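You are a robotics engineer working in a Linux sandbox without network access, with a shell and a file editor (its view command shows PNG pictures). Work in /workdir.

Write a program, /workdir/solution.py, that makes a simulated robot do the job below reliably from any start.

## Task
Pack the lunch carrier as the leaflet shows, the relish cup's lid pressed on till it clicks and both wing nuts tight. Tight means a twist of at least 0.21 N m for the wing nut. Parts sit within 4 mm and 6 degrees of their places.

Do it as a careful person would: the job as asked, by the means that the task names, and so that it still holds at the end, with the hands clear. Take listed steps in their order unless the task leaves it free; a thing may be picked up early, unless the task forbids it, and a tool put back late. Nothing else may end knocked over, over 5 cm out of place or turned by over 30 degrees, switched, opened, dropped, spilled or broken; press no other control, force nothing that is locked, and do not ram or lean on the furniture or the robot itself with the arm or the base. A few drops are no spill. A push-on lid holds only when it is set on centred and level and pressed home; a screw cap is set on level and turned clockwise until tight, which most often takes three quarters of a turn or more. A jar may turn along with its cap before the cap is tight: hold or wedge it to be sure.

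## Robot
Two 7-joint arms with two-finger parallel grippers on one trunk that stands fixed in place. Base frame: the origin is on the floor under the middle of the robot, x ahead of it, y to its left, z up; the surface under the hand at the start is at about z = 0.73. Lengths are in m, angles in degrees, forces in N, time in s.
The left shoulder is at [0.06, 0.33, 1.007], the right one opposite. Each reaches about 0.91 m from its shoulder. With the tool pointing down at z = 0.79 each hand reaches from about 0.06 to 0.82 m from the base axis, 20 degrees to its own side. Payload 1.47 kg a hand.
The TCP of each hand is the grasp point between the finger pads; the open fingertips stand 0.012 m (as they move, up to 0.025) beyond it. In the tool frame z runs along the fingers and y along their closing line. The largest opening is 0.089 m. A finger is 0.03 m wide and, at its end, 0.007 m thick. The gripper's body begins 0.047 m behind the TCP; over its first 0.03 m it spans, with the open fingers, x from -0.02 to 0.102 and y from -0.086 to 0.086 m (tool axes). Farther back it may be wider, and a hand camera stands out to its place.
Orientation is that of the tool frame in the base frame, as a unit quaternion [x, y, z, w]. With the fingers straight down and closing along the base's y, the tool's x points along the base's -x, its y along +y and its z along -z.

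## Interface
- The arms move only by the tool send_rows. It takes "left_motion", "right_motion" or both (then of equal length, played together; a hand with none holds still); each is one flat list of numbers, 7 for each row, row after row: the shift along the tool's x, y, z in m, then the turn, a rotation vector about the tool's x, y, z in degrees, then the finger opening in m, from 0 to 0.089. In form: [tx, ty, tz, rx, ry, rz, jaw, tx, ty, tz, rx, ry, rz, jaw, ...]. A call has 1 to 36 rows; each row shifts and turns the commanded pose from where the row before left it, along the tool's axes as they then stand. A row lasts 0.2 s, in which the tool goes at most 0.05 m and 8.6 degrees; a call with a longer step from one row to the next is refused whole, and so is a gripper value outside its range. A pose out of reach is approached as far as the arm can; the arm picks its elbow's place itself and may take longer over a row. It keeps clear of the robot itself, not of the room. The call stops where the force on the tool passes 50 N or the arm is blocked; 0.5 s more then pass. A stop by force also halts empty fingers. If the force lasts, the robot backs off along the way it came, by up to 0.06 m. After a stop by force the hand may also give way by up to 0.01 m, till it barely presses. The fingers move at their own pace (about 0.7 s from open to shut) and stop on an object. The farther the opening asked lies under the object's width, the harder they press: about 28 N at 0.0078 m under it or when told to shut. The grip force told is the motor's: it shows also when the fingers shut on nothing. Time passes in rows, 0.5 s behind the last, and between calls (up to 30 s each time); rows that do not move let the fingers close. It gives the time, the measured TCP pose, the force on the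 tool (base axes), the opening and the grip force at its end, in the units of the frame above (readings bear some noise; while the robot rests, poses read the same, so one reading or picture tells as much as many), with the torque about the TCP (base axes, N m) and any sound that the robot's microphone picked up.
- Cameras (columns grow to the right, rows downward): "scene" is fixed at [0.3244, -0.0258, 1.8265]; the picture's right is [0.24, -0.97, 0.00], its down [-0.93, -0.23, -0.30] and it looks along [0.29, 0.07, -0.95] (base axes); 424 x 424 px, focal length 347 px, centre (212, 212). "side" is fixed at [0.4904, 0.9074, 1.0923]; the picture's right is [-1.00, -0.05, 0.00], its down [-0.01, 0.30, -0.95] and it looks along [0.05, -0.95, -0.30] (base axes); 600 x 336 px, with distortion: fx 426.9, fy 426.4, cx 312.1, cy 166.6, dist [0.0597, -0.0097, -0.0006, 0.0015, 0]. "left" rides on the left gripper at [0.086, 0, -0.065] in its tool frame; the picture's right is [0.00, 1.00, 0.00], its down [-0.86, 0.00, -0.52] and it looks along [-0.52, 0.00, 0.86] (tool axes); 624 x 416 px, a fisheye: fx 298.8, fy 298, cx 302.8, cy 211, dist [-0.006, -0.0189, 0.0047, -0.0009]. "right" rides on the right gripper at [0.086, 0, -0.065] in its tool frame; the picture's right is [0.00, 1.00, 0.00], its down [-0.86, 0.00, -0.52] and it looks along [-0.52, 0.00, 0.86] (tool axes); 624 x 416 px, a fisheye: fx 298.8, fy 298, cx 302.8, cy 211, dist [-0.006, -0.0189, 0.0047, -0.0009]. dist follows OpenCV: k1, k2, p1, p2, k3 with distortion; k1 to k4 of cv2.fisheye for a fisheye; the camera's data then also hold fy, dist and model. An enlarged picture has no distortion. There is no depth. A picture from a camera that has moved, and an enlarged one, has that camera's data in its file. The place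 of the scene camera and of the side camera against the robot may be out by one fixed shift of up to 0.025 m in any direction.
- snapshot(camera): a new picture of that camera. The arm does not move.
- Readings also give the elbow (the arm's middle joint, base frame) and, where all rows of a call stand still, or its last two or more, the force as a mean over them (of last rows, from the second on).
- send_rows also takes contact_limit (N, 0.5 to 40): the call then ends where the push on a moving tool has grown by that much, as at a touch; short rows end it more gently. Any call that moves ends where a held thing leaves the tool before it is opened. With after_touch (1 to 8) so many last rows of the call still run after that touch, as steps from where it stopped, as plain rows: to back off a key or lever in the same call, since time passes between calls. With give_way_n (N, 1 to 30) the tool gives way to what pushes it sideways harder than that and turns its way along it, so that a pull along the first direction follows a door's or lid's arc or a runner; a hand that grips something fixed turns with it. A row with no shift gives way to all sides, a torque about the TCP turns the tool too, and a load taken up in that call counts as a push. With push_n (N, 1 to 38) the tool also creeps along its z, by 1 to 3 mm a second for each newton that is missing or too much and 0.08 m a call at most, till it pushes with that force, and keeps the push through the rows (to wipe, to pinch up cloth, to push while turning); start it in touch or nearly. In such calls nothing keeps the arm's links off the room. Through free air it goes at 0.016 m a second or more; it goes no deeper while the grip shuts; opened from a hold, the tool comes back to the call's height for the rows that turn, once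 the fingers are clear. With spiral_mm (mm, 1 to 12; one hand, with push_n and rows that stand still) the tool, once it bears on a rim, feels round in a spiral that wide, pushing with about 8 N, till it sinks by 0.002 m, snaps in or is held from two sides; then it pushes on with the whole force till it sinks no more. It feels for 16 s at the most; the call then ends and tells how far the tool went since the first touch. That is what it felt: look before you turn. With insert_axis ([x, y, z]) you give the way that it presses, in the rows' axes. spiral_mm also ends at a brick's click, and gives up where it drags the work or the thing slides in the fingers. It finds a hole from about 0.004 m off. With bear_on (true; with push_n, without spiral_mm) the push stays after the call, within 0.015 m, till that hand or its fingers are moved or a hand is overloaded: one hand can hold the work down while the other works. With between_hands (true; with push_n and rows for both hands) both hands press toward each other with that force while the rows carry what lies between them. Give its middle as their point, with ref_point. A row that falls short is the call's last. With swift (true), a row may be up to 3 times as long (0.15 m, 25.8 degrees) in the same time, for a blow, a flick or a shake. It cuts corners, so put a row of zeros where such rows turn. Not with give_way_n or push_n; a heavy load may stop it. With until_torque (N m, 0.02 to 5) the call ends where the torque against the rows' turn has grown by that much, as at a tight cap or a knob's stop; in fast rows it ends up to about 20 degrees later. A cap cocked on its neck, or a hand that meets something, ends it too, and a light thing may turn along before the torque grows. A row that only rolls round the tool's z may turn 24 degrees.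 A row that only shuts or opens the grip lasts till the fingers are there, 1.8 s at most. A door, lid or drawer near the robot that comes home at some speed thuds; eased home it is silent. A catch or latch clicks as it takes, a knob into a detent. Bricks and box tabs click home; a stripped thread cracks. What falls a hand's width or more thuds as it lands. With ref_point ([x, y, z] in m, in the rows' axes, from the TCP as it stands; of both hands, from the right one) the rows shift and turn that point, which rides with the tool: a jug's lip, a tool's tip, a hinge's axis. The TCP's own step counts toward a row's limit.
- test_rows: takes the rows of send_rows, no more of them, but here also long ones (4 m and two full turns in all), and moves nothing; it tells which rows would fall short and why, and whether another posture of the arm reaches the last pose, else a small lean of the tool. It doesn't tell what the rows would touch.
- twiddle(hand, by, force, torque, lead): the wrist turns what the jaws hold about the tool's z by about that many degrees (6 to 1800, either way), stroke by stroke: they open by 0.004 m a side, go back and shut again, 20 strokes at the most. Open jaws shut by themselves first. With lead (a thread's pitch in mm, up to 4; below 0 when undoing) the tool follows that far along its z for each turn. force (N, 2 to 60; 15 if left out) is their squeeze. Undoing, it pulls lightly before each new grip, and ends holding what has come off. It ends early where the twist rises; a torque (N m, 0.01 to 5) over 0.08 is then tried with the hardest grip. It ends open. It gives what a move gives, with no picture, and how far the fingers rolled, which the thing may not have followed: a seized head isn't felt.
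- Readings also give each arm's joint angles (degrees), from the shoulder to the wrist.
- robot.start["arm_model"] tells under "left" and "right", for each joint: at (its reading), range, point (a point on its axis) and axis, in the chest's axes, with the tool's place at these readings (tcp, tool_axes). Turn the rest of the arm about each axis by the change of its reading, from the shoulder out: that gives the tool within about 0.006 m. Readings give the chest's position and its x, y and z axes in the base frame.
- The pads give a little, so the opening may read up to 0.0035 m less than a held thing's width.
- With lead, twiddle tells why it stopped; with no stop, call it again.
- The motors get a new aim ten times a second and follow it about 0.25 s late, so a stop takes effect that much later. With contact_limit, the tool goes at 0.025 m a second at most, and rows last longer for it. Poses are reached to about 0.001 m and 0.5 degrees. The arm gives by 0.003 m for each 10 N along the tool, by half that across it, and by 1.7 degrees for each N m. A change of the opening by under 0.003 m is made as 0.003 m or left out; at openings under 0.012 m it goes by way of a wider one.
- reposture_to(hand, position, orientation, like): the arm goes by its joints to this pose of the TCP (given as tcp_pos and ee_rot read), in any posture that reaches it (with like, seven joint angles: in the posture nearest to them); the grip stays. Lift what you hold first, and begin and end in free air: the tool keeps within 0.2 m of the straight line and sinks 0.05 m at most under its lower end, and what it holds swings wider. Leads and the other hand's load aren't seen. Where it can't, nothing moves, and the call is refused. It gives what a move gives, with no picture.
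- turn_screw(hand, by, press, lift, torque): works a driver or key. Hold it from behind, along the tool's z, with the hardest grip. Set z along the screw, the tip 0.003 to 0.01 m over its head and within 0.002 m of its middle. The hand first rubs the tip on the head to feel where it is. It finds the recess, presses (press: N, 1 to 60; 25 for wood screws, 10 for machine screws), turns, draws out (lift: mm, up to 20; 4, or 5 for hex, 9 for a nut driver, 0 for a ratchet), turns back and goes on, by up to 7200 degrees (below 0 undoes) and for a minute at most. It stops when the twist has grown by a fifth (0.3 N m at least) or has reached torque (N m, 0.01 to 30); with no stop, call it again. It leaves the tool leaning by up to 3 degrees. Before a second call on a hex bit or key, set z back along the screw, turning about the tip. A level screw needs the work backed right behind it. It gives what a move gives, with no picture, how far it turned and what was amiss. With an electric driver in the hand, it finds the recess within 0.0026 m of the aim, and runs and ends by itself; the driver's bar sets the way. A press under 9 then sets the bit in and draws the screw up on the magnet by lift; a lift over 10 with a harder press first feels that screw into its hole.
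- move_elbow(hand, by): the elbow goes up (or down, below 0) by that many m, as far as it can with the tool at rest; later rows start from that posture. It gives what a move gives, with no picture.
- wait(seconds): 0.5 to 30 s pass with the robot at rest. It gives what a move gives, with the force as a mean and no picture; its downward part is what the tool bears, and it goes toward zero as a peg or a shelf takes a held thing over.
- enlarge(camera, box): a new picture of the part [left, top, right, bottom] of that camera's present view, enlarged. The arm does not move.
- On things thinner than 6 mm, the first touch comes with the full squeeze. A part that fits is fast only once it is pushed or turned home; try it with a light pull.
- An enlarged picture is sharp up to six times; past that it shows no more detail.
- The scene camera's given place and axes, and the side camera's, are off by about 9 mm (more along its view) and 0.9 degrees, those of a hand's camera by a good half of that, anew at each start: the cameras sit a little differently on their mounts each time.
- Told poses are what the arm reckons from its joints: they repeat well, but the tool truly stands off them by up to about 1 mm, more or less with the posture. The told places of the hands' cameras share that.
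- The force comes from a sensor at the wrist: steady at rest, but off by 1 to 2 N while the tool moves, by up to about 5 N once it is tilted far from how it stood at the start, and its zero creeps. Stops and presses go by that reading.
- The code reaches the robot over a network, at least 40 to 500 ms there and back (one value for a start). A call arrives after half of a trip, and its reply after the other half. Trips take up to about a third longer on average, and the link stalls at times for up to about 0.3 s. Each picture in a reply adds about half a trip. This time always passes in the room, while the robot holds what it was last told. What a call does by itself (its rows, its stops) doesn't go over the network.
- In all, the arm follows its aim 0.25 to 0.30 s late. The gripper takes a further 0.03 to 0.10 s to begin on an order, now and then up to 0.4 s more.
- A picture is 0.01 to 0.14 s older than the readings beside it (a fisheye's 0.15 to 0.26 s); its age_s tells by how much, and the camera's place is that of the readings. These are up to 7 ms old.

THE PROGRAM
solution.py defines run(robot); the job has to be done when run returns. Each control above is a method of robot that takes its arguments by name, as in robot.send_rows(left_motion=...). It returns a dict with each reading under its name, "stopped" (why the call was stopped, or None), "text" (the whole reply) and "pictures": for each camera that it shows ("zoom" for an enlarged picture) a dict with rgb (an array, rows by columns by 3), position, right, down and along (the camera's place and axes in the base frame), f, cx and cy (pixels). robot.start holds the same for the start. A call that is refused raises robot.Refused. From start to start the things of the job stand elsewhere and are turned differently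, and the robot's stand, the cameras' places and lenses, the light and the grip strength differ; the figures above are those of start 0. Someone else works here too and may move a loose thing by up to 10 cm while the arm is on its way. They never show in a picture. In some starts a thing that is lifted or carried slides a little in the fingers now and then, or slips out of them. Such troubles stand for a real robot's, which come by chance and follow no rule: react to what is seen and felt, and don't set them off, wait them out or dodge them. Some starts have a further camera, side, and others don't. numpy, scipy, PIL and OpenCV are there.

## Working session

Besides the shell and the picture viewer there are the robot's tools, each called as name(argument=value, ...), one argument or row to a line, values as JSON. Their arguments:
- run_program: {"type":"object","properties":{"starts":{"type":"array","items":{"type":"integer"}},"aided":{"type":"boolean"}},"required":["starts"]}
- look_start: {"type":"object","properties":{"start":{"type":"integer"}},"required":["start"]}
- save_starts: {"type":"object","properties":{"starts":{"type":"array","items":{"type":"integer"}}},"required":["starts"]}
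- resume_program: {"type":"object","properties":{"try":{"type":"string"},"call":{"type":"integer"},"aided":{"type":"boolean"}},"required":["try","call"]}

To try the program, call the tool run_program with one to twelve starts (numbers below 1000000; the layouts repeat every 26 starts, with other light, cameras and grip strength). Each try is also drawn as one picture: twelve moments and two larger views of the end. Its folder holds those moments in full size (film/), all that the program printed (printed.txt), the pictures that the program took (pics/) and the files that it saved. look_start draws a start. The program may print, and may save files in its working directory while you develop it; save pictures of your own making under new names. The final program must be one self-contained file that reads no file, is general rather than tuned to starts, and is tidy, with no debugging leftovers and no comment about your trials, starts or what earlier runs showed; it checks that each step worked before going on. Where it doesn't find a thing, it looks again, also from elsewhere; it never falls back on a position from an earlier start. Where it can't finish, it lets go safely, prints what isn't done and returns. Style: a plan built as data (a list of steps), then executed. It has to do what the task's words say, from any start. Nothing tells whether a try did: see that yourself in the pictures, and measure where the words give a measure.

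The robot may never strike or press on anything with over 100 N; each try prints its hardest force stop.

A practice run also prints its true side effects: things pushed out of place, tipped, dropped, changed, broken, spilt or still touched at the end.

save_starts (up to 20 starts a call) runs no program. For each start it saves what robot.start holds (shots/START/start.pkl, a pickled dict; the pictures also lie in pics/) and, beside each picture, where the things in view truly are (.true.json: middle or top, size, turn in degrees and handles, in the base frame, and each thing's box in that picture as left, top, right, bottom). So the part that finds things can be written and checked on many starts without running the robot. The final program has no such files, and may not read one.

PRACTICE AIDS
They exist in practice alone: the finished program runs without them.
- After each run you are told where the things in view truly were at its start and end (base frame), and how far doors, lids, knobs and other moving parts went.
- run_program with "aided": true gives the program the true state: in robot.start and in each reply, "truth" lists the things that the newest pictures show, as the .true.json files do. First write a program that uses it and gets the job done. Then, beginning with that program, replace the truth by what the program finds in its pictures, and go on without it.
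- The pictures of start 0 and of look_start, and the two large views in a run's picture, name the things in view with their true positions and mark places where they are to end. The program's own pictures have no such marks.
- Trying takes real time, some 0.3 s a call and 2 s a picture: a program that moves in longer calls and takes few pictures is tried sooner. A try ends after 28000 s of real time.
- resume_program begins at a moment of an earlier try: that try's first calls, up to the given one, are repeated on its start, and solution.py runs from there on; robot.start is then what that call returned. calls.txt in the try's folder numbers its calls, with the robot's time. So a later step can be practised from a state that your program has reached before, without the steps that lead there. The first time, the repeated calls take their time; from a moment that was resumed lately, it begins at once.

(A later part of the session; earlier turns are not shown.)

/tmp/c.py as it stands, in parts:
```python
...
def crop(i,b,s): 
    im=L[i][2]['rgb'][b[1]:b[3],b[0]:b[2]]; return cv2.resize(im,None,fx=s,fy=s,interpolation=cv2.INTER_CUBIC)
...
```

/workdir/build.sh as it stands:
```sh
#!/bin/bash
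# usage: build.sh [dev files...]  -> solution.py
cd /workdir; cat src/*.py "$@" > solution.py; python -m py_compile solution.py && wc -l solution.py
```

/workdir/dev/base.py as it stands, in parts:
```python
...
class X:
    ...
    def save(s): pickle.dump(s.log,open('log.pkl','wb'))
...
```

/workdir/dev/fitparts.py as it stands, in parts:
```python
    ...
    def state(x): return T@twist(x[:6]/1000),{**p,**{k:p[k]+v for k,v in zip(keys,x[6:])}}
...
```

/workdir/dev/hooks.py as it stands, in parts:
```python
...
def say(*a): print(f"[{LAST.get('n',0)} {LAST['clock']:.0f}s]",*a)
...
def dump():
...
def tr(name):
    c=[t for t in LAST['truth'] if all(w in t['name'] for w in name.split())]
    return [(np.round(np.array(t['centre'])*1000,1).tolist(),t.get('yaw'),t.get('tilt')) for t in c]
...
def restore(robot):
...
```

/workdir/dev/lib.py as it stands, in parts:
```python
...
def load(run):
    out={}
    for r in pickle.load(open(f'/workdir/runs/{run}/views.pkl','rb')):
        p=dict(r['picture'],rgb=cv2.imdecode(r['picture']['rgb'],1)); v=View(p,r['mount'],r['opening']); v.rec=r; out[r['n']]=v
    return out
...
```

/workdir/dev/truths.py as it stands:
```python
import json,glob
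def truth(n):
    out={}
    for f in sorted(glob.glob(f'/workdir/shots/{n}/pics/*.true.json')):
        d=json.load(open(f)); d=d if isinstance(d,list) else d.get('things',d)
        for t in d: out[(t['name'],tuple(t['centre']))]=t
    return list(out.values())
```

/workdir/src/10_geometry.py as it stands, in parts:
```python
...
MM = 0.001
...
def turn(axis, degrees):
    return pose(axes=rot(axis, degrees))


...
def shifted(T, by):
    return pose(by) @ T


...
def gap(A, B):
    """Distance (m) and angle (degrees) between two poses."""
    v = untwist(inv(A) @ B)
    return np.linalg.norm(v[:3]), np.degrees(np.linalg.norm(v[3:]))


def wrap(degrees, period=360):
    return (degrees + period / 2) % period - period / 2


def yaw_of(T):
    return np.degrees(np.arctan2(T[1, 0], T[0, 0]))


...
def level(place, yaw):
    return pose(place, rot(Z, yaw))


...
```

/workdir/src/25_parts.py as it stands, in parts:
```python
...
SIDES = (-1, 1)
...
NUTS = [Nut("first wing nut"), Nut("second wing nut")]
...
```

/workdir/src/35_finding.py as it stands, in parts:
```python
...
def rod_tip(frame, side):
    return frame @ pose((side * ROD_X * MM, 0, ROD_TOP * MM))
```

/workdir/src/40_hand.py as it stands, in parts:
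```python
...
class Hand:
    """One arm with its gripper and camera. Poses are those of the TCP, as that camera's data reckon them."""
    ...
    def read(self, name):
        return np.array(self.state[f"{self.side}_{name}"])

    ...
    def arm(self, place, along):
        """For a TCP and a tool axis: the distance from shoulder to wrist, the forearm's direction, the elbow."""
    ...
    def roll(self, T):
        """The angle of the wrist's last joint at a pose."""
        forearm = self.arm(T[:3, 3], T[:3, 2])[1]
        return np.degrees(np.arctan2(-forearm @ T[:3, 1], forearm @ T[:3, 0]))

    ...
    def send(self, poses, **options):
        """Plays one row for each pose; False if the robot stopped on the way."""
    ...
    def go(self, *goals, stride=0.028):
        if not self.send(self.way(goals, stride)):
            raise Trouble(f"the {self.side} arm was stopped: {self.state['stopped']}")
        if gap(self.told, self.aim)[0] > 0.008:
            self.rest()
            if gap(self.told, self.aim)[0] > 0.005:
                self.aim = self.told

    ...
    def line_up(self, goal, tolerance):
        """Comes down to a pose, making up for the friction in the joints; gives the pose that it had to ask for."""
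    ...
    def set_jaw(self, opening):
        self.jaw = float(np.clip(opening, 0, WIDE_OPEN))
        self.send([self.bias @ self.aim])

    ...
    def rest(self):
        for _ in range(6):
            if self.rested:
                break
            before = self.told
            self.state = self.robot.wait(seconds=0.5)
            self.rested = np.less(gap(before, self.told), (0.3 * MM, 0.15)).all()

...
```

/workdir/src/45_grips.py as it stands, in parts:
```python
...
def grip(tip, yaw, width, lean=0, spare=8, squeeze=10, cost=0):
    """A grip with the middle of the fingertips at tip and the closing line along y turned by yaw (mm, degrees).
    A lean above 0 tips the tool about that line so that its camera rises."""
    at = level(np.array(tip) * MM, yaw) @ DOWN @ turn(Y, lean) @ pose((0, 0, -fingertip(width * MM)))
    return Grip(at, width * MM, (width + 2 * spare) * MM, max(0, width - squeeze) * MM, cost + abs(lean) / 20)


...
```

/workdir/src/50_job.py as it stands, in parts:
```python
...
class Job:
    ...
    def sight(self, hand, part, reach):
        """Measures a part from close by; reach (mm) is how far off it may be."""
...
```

```bash
cd /workdir && cat > /tmp/a.py <<'EOF'
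exec(open('/workdir/dev/lib.py').read()); exec(open('/workdir/dev/truths.py').read())
class R: pass
for n in range(26):
    r=R(); r.start=pickle.load(open(f'/workdir/shots/{n}/start.pkl','rb')); H=[Hand(r,'left'),Hand(r,'right')]
    if n==0:
        for s in('left','right'): print(r.start['arm_model'][s]['range'])
    T=truth(n); f=[t for t in T if 'frame' in t['name']][0]; F=level((*f['centre'][:2],.73),f['yaw'])
    L=[[round(h.arm(rod_tip(F,s)[:3,3]+.031*Z,-Z)[0]*1000) for h in H] for s in SIDES]
    print(n,f['centre'][:2],f['yaw'],L,'worst',max(min(l) for l in L),[(t['centre'],t['yaw'],t['tilt']) for t in T if 'nut' in t['name']])
EOF
python /tmp/a.py
```

```text
[[-175.0, 175.0], [-116.0, 118.0], [-175.0, 175.0], [-3.0, 181.0], [-175.0, 175.0], [-95.0, 178.0], [-175.0, 175.0]]
[[-175.0, 175.0], [-116.0, 118.0], [-175.0, 175.0], [-3.0, 181.0], [-175.0, 175.0], [-95.0, 178.0], [-175.0, 175.0]]
0 [0.586, -0.031] -96.0 [[567, 609], [633, 529]] worst 567 [([0.722, -0.376, 0.745], 38.0, 90), ([0.694, -0.328, 0.745], -32.0, 90)]
1 [0.572, 0.125] -107.0 [[515, 703], [527, 583]] worst 527 [([0.754, -0.254, 0.745], -122.0, 90), ([0.784, -0.19, 0.745], 141.0, 90)]
2 [0.542, 0.107] -96.0 [[480, 663], [524, 559]] worst 524 [([0.666, -0.238, 0.745], 60.0, 90), ([0.675, -0.167, 0.745], -130.0, 90)]
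3 [0.535, -0.014] 108.0 [[606, 519], [495, 556]] worst 519 [([0.654, -0.376, 0.745], -7.0, 90), ([0.787, -0.296, 0.745], -172.0, 90)]
4 [0.55, -0.075] -105.0 [[569, 566], [627, 474]] worst 566 [([0.691, -0.415, 0.745], -40.0, 90), ([0.784, -0.398, 0.745], 95.0, 90)]
5 [0.59, -0.08] -90.0 [[587, 581], [673, 523]] worst 581 [([0.792, -0.401, 0.745], 42.0, 90), ([0.684, -0.463, 0.745], -96.0, 90)]
6 [0.59, 0.013] -83.0 [[538, 624], [623, 564]] worst 564 [([0.649, -0.225, 0.745], -40.0, 90), ([0.76, -0.365, 0.747], -90.0, 0)]
7 [0.555, -0.083] 29.0 [[582, 451], [632, 587]] worst 587 [([0.791, -0.397, 0.745], 76.0, 90), ([0.693, -0.382, 0.745], -127.0, 90)]
8 [0.578, -0.047] -98.0 [[570, 596], [635, 514]] worst 570 [([0.747, -0.399, 0.745], -7.0, 90), ([0.691, -0.325, 0.745], 65.0, 90)]
9 [0.58, 0.009] -75.0 [[524, 606], [624, 563]] worst 563 [([0.791, -0.345, 0.745], -167.0, 90), ([0.678, -0.309, 0.745], -7.0, 90)]
10 [0.591, -0.098] -90.0 [[597, 573], [685, 519]] worst 573 [([0.705, -0.465, 0.747], -90.0, 0), ([0.764, -0.429, 0.745], 7.0, 90)]
11 [0.548, -0.026] 175.0 [[626, 595], [508, 485]] worst 595 [([0.705, -0.415, 0.747], -90.0, 0), ([0.656, -0.401, 0.745], 0.0, 90)]
12 [0.546, -0.044] 8.0 [[528, 466], [624, 592]] worst 592 [([0.679, -0.436, 0.745], 38.0, 90), ([0.784, -0.432, 0.745], -98.0, 90)]
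13 [0.56, 0.019] -11.0 [[488, 525], [616, 621]] worst 616 [([0.68, -0.327, 0.745], 115.0, 90), ([0.781, -0.285, 0.745], 28.0, 90)]
14 [0.54, -0.069] 3.0 [[535, 452], [637, 574]] worst 574 [([0.782, -0.373, 0.745], 123.0, 90), ([0.763, -0.431, 0.745], 81.0, 90)]
15 [0.611, 0.067] -81.0 [[535, 670], [613, 607]] worst 607 [([0.724, -0.27, 0.745], -177.0, 90), ([0.744, -0.24, 0.745], -179.0, 90)]
16 [0.593, -0.028] 90.0 [[642, 542], [565, 610]] worst 565 [([0.682, -0.347, 0.745], 59.0, 90), ([0.791, -0.393, 0.745], 61.0, 90)]
17 [0.541, 0.061] 178.0 [[578, 634], [457, 530]] worst 578 [([0.694, -0.328, 0.745], 133.0, 90), ([0.79, -0.271, 0.745], 90.0, 90)]
18 [0.55, 0.006] -155.0 [[589, 625], [517, 489]] worst 589 [([0.776, -0.269, 0.745], 7.0, 90), ([0.734, -0.332, 0.745], -152.0, 90)]
19 [0.532, -0.064] 100.0 [[630, 489], [524, 534]] worst 524 [([0.8, -0.372, 0.738], -140.0, 82), ([0.691, -0.359, 0.745], -129.0, 90)]
20 [0.59, -0.03] -90.0 [[564, 607], [642, 539]] worst 564 [([0.679, -0.348, 0.745], 68.0, 90), ([0.76, -0.415, 0.747], -90.0, 0)]
21 [0.578, 0.003] -90.0 [[540, 616], [613, 542]] worst 542 [([0.672, -0.357, 0.745], -84.0, 90), ([0.782, -0.365, 0.745], -170.0, 90)]
22 [0.535, 0.011] -66.0 [[479, 565], [595, 537]] worst 537 [([0.703, -0.34, 0.745], -20.0, 90), ([0.781, -0.302, 0.745], 177.0, 90)]
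23 [0.553, 0.109] 12.0 [[453, 558], [563, 680]] worst 563 [([0.773, -0.23, 0.745], 62.0, 90), ([0.656, -0.205, 0.745], 37.0, 90)]
24 [0.579, 0.035] -2.0 [[499, 540], [621, 651]] worst 621 [([0.776, -0.318, 0.745], 142.0, 90), ([0.76, -0.365, 0.747], -90.0, 0)]
25 [0.543, 0.086] 104.0 [[554, 568], [465, 631]] worst 554 [([0.785, -0.259, 0.745], -109.0, 90), ([0.76, -0.315, 0.747], -90.0, 0)]
```

```bash
cd /workdir && cat > dev/x6.py <<'EOF'


def run(robot):
    job=restore(robot); hand=job.hands[1]; nut=NUTS[0]
    try:
        hand.state=job.robot.wait(seconds=.5); hand.aim=hand.told; hand.jaw=.014
        N=level((.6016,-.061,.9195),133.6); job.places[nut]=N; N=job.sight(hand,nut,3); N=level(N[:3,3],yaw_of(N))
        T=min([N@grip((0,0,11.5),y,3.8).at for y in(0,180)],key=lambda T:gap(T,hand.pose)[1]); say('roll',hand.roll(T))
        hand.line_up(T,.5*MM); say('open',hand.read('wrist_torque').tolist())
        hand.set_jaw(0); hand.rest(); A=hand.bias@hand.aim; y0=yaw_of(hand.pose)
        for a in range(0,60,2):
            hand.send([A@turn(Z,a)]*2); hand.rest(); M=hand.read('wrist_torque')
            say(a,round(y0-yaw_of(hand.pose),1),M.tolist(),hand.read('force'),float(hand.read('opening')))
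            if abs(M[2])>.45: break
        for i in range(3): hand.rested=False; hand.rest(); say(hand.read('wrist_torque').tolist())
        hand.set_jaw(.014); hand.go(shifted(hand.pose,.02*Z)); job.places[nut]=N@turn(Z,-a*.7); job.sight(hand,nut,9); say(tr('nut'))
        print(hand.state['text'])
    except Trouble as e: say('TROUBLE',e)
    finally: dump()
EOF
./build.sh dev/hooks.py runs/018_start6/ck_485.txt dev/x6.py; python - <<'EOF'
from PIL import Image
import json,glob
ims=[]
for n in (19,11,21):
    for c in ('scene',):
        f=f'/workdir/shots/{n}/pics/000_{c}.png'; d=json.load(open(f[:-4]+'.true.json')); d=d if isinstance(d,list) else d.get('things',d)
        print(n,[(t['name'],t['centre'],t['size']) for t in d if 'board' in t['name']])
        ims.append(Image.open(f).crop((100,80,380,300)).resize((616,484),Image.LANCZOS))
M=Image.new('RGB',(616*3,484))
for i,m in enumerate(ims): M.paste(m,(616*i,0))
M.save('/tmp/m.png')
EOF
```

```text
1313 solution.py
19 [('parts board', [0.63, 0.205, 0.734], [0.31, 0.33, 0.008]), ('parts board', [0.63, -0.365, 0.734], [0.31, 0.33, 0.008])]
11 [('parts board', [0.63, 0.255, 0.734], [0.31, 0.33, 0.008])]
21 [('parts board', [0.63, 0.305, 0.734], [0.31, 0.33, 0.008]), ('parts board', [0.63, -0.265, 0.734], [0.31, 0.33, 0.008])]
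```

resume_program(
  try="018_start6",
  call=630,
  aided=true,
)

```text
start 6: the program ran to its end; ended at 1006 s after 86 calls; force stops 0; side effects: none; picture: runs/019_start6/film.png
truly, at the start (base frame, m): carrier frame middle [0.59, 0.013, 0.83], turned -83.0 degrees; blue lunch pan middle [0.588, -0.349, 0.759], turned 91.0 degrees; yellow lunch pan middle [0.51, 0.429, 0.759], turned 137.0 degrees; green lunch pan middle [0.53, -0.188, 0.759], turned 178.0 degrees; red lunch pan middle [0.56, 0.23, 0.759], turned 0.0 degrees; relish cup middle [0.77, 0.29, 0.75], turned -90.0 degrees; lunch pan lid middle [0.733, 0.385, 0.751], turned -90.0 degrees; carrier handle middle [0.735, -0.21, 0.778], turned -90.0 degrees; relish cup lid middle [0.735, 0.188, 0.744], turned -90.0 degrees; wing nut middle [0.649, -0.225, 0.745], turned -40.0 degrees; wing nut middle [0.76, -0.365, 0.747], turned -90.0 degrees; parts board middle [0.63, 0.305, 0.734], turned -90.0 degrees
truly, at the end (base frame, m): carrier frame middle [0.592, 0.013, 0.83], turned -83.0 degrees; blue lunch pan middle [0.592, 0.012, 0.757], turned -83.0 degrees; yellow lunch pan middle [0.592, 0.012, 0.795], turned -83.0 degrees; green lunch pan middle [0.593, 0.013, 0.833], turned -83.0 degrees; red lunch pan middle [0.593, 0.012, 0.872], turned -83.0 degrees; lunch pan lid middle [0.594, 0.011, 0.901], turned 169.0 degrees; carrier handle middle [0.592, 0.011, 0.925], turned -83.0 degrees; wing nut middle [0.648, -0.224, 0.745], turned -40.0 degrees; wing nut middle [0.6, -0.061, 0.929], turned -104.0 degrees; parts board middle [0.63, -0.265, 0.734], turned -90.0 degrees; parts board middle [0.63, 0.305, 0.734], turned -90.0 degrees; lunch carrier leaflet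 middle [0.958, 0.14, 0.863], turned -98.0 degrees
[488 912s] sight first wing nut [601.8 -61.2 919.1] y133.3 t0.8 q0.79
[488 912s] roll -106.93591828016369
[491 917s] lined [ 0.2 -0.1  0.2] asked [0. 0. 0.]
[491 917s] open [-0.09, 0.05, 0.01]
[495 921s] 0 0.0 [-0.08, 0.04, -0.01] [ 0.5  0.7 -0.2] 0.0039
[497 924s] 2 1.7 [-0.09, 0.05, 0.07] [ 0.3  0.6 -0.1] 0.0039
[499 926s] 4 3.9 [-0.08, 0.06, 0.07] [ 0.2  0.4 -0.2] 0.0039
[502 929s] 6 5.8 [0.05, 0.16, 0.07] [ 0.2  0.3 -0.1] 0.0039
[504 932s] 8 7.6 [-0.03, 0.1, 0.08] [ 0.6  0.4 -0.1] 0.0039
[506 934s] 10 10.0 [-0.11, 0.04, 0.08] [ 0.2  0.5 -0.1] 0.0039
[509 937s] 12 11.9 [-0.1, 0.04, 0.06] [ 0.2  0.6 -0.2] 0.0039
[512 941s] 14 13.7 [-0.05, 0.04, 0.06] [ 0.1  0.4 -0.2] 0.0039
[514 943s] 16 15.6 [-0.08, 0.05, 0.08] [ 0.3  0.4 -0.2] 0.0039
[516 945s] 18 17.9 [-0.09, 0.02, 0.08] [ 0.   0.4 -0.1] 0.0039
[518 947s] 20 19.8 [-0.09, 0.05, 0.08] [ 0.3  0.4 -0.1] 0.0039
[520 950s] 22 21.6 [-0.05, 0.06, 0.08] [ 0.2  0.4 -0.2] 0.0039
[522 952s] 24 23.7 [-0.04, 0.06, 0.09] [ 0.2  0.3 -0.2] 0.0039
[525 955s] 26 25.7 [-0.05, 0.05, 0.08] [ 0.1  0.3 -0.1] 0.0039
[527 958s] 28 27.7 [-0.01, 0.08, 0.09] [ 0.3  0.4 -0.3] 0.0039
[529 960s] 30 29.7 [-0.1, 0.04, 0.09] [ 0.   0.5 -0.2] 0.0039
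[532 963s] 32 31.6 [-0.06, 0.08, 0.09] [ 0.1  0.2 -0.3] 0.0039
[534 965s] 34 33.8 [-0.08, 0.03, 0.1] [ 0.1  0.4 -0.2] 0.0039
[536 968s] 36 35.8 [-0.05, 0.1, 0.08] [-1.4 -1.1  0.3] 0.0039
[539 971s] 38 37.7 [-0.1, 0.08, 0.09] [ 0.1  0.5 -0.4] 0.0039
[541 973s] 40 39.9 [-0.11, 0.06, 0.1] [ 0.2  0.4 -0.3] 0.0039
[543 976s] 42 41.9 [-0.07, 0.07, 0.09] [ 0.3  0.5 -0.3] 0.0039
[545 978s] 44 43.7 [-0.01, 0.07, 0.1] [-0.3 -0.3 -0.4] 0.0039
[548 981s] 46 45.8 [-0.13, 0.1, 0.1] [-2.1  1.6 -0.5] 0.0039
[551 985s] 48 47.7 [-0.16, 0.03, 0.09] [ 0.   1.1 -0.4] 0.0039
[554 988s] 50 49.7 [-0.06, 0.06, 0.09] [ 0.1  0.6 -0.2] 0.0039
[556 990s] 52 51.6 [-0.11, 0.09, 0.11] [-2.1  1.2 -0.3] 0.0039
[558 993s] 54 53.6 [-0.11, 0.05, 0.1] [ 0.   0.7 -0.4] 0.0039
[561 996s] 56 55.7 [-0.08, 0.04, 0.11] [ 0.   0.3 -0.4] 0.0039
[563 998s] 58 57.6 [-0.1, 0.03, 0.11] [ 0.2  0.5 -0.4] 0.0039
[564 999s] [-0.15, 0.06, 0.11]
[565 1001s] [-0.12, 0.04, 0.1]
[566 1002s] [-0.13, 0.06, 0.09]
[571 1006s] TROUBLE the first wing nut is no longer where it was
```

View /tmp/m.png

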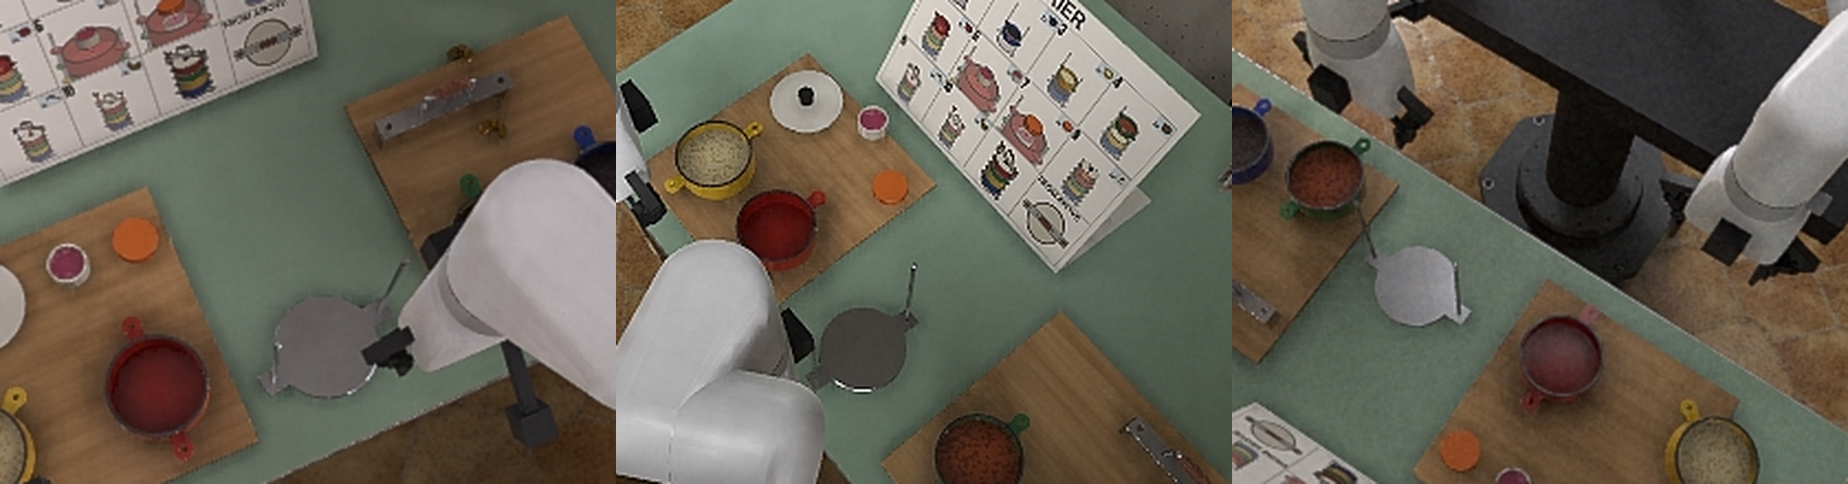

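```bash
cd /workdir && cat > dev/x6.py <<'EOF'


def run(robot):
    job=restore(robot); hand=job.hands[1]; nut=NUTS[0]
    try:
        hand.state=job.robot.wait(seconds=.5); hand.aim=hand.told; hand.jaw=.014
        N=level((.6016,-.061,.9195),133.6); job.places[nut]=N; N=job.sight(hand,nut,3); N=level(N[:3,3],yaw_of(N))
        T=min([N@grip((0,0,11.5),y,3.8).at for y in(0,180)],key=lambda T:gap(T,hand.pose)[1])
        A=hand.line_up(T,.5*MM); total=0
        for s in range(5):
            hand.set_jaw(0); y0=yaw_of(hand.pose)
            for a in range(15,181,15):
                hand.send([A@turn(Z,a-10),A@turn(Z,a-5),A@turn(Z,a)]); m=hand.read('wrist_torque')[2]; hand.rest(); M=hand.read('wrist_torque')
                say(total+a,round(wrap(y0-yaw_of(hand.pose)-a),1),m,M[2],hand.read('force'),float(hand.read('opening')))
                if abs(M[2])>.42: break
            total+=180; B=hand.bias@hand.aim; hand.set_jaw(.014); say('open',hand.read('wrist_torque').tolist()); hand.go(shifted(B,.02*Z))
            job.places[nut]=N@turn(Z,-a); N=job.sight(hand,nut,6); say(tr('nut'))
            if abs(M[2])>.42: break
            hand.send([shifted(B,.02*Z)@turn(Z,-a) for a in range(20,181,20)]); A=shifted(A,-.3*MM*Z); hand.go(A)
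        print(hand.state['text'])
    except Trouble as e: say('TROUBLE',e)
    finally: dump()
EOF
./build.sh dev/hooks.py runs/018_start6/ck_485.txt dev/x6.py
```

```text
1316 solution.py
```

resume_program(
  try="018_start6",
  call=630,
  aided=true,
)

```text
start 6: the program ran to its end; ended at 1022 s after 93 calls; force stops 0; side effects: none; picture: runs/020_start6/film.png
truly, at the start (base frame, m): carrier frame middle [0.59, 0.013, 0.83], turned -83.0 degrees; blue lunch pan middle [0.588, -0.349, 0.759], turned 91.0 degrees; yellow lunch pan middle [0.51, 0.429, 0.759], turned 137.0 degrees; green lunch pan middle [0.53, -0.188, 0.759], turned 178.0 degrees; red lunch pan middle [0.56, 0.23, 0.759], turned 0.0 degrees; relish cup middle [0.77, 0.29, 0.75], turned -90.0 degrees; lunch pan lid middle [0.733, 0.385, 0.751], turned -90.0 degrees; carrier handle middle [0.735, -0.21, 0.778], turned -90.0 degrees; relish cup lid middle [0.735, 0.188, 0.744], turned -90.0 degrees; wing nut middle [0.649, -0.225, 0.745], turned -40.0 degrees; wing nut middle [0.76, -0.365, 0.747], turned -90.0 degrees; parts board middle [0.63, 0.305, 0.734], turned -90.0 degrees
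truly, at the end (base frame, m): carrier frame middle [0.543, -0.109, 0.83], turned 39.0 degrees; blue lunch pan middle [0.543, -0.108, 0.757], turned 39.0 degrees; yellow lunch pan middle [0.543, -0.109, 0.795], turned 39.0 degrees; green lunch pan middle [0.542, -0.108, 0.833], turned 39.0 degrees; red lunch pan middle [0.543, -0.108, 0.872], turned 39.0 degrees; lunch pan lid middle [0.543, -0.106, 0.901], turned -69.0 degrees; carrier handle middle [0.543, -0.107, 0.926], turned 39.0 degrees; wing nut middle [0.616, -0.339, 0.745], turned -46.0 degrees; wing nut middle [0.601, -0.063, 0.928], turned -46.0 degrees; parts board middle [0.594, -0.379, 0.734], turned -96.0 degrees; parts board middle [0.63, 0.305, 0.734], turned -90.0 degrees; lunch carrier leaflet middle [0.958, 0.14, 0.863], turned -98.0 degrees
[488 912s] sight first wing nut [602.  -61.2 919. ] y133.0 t0.4 q0.78
[491 917s] lined [0.2 0.3 0.3] asked [0. 0. 0.]
[495 922s] 15 -0.2 0.16 0.08 [ 0.2  0.4 -0.1] 0.0039
[498 926s] 30 -0.4 0.23 0.12 [-2.5  1.5  0.1] 0.0039
[502 930s] 45 -0.1 0.24 0.11 [-1.8  2.7 -0.1] 0.0039
[505 934s] 60 -0.4 0.2 0.12 [-0.7  3.4 -0.3] 0.0039
[507 936s] 75 -0.5 0.15 0.12 [-0.6  2.8 -0.3] 0.0039
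[510 940s] 90 -0.2 0.26 0.12 [ 0.9  3.6 -0.2] 0.0039
[513 944s] 105 -0.3 0.22 0.11 [ 1.5  3.4 -0.3] 0.0039
[516 947s] 120 -0.5 0.18 0.1 [ 0.6  1.8 -0.2] 0.0039
[519 951s] 135 -0.4 0.2 0.11 [ 0.9  3.7 -0.3] 0.0039
[523 956s] 150 -0.3 0.26 0.11 [ 1.4  3.6 -0.3] 0.0039
[527 960s] 165 -0.1 0.26 0.13 [ 1.9  3.3 -0.2] 0.0039
[531 965s] 180 -0.4 0.24 0.12 [ 2.9  2.7 -0.3] 0.0039
[532 966s] open [-0.09, 0.06, 0.0]
[535 969s] sight first wing nut [603.  -60.5 918.8] y-46.7 t0.9 q0.81
[535 969s] [([640.0, -256.0, 745.0], -41.0, 90), ([602.0, -61.0, 929.0], 134.0, 0)]
[541 978s] 195 0.1 0.35 0.25 [ 3.6  2.  -0.4] 0.0044
[545 983s] 210 -0.3 0.43 0.28 [ 4.1  2.4 -0.5] 0.0044
[547 985s] 225 -0.3 0.35 0.29 [ 4.3  2.2 -0.5] 0.0044
[550 989s] 240 -0.2 0.43 0.3 [ 4.5  2.5 -0.4] 0.0044
[554 994s] 255 0.1 0.43 0.22 [ 3.   0.1 -0.5] 0.0044
[558 998s] 270 -0.2 0.36 0.22 [ 3.1 -0.2 -0.5] 0.0044
[560 1001s] 285 -0.4 0.35 0.29 [ 3.8 -0.2 -0.5] 0.0044
[563 1005s] 300 0.0 0.37 0.23 [ 3.  -0.2 -0.6] 0.0044
[566 1008s] 315 0.3 0.35 0.23 [ 3.4 -1.8 -0.5] 0.0044
[568 1011s] 330 0.1 0.25 0.22 [ 2.7 -2.9 -0.2] 0.0044
[571 1014s] 345 0.3 0.31 0.21 [ 1.7 -3.   0.3] 0.0044
[574 1018s] 360 0.2 0.24 0.2 [ 0.5 -3.   0.2] 0.0039
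[575 1020s] open [-0.09, 0.06, 0.01]
[578 1022s] TROUBLE the first wing nut is no longer where it was
```

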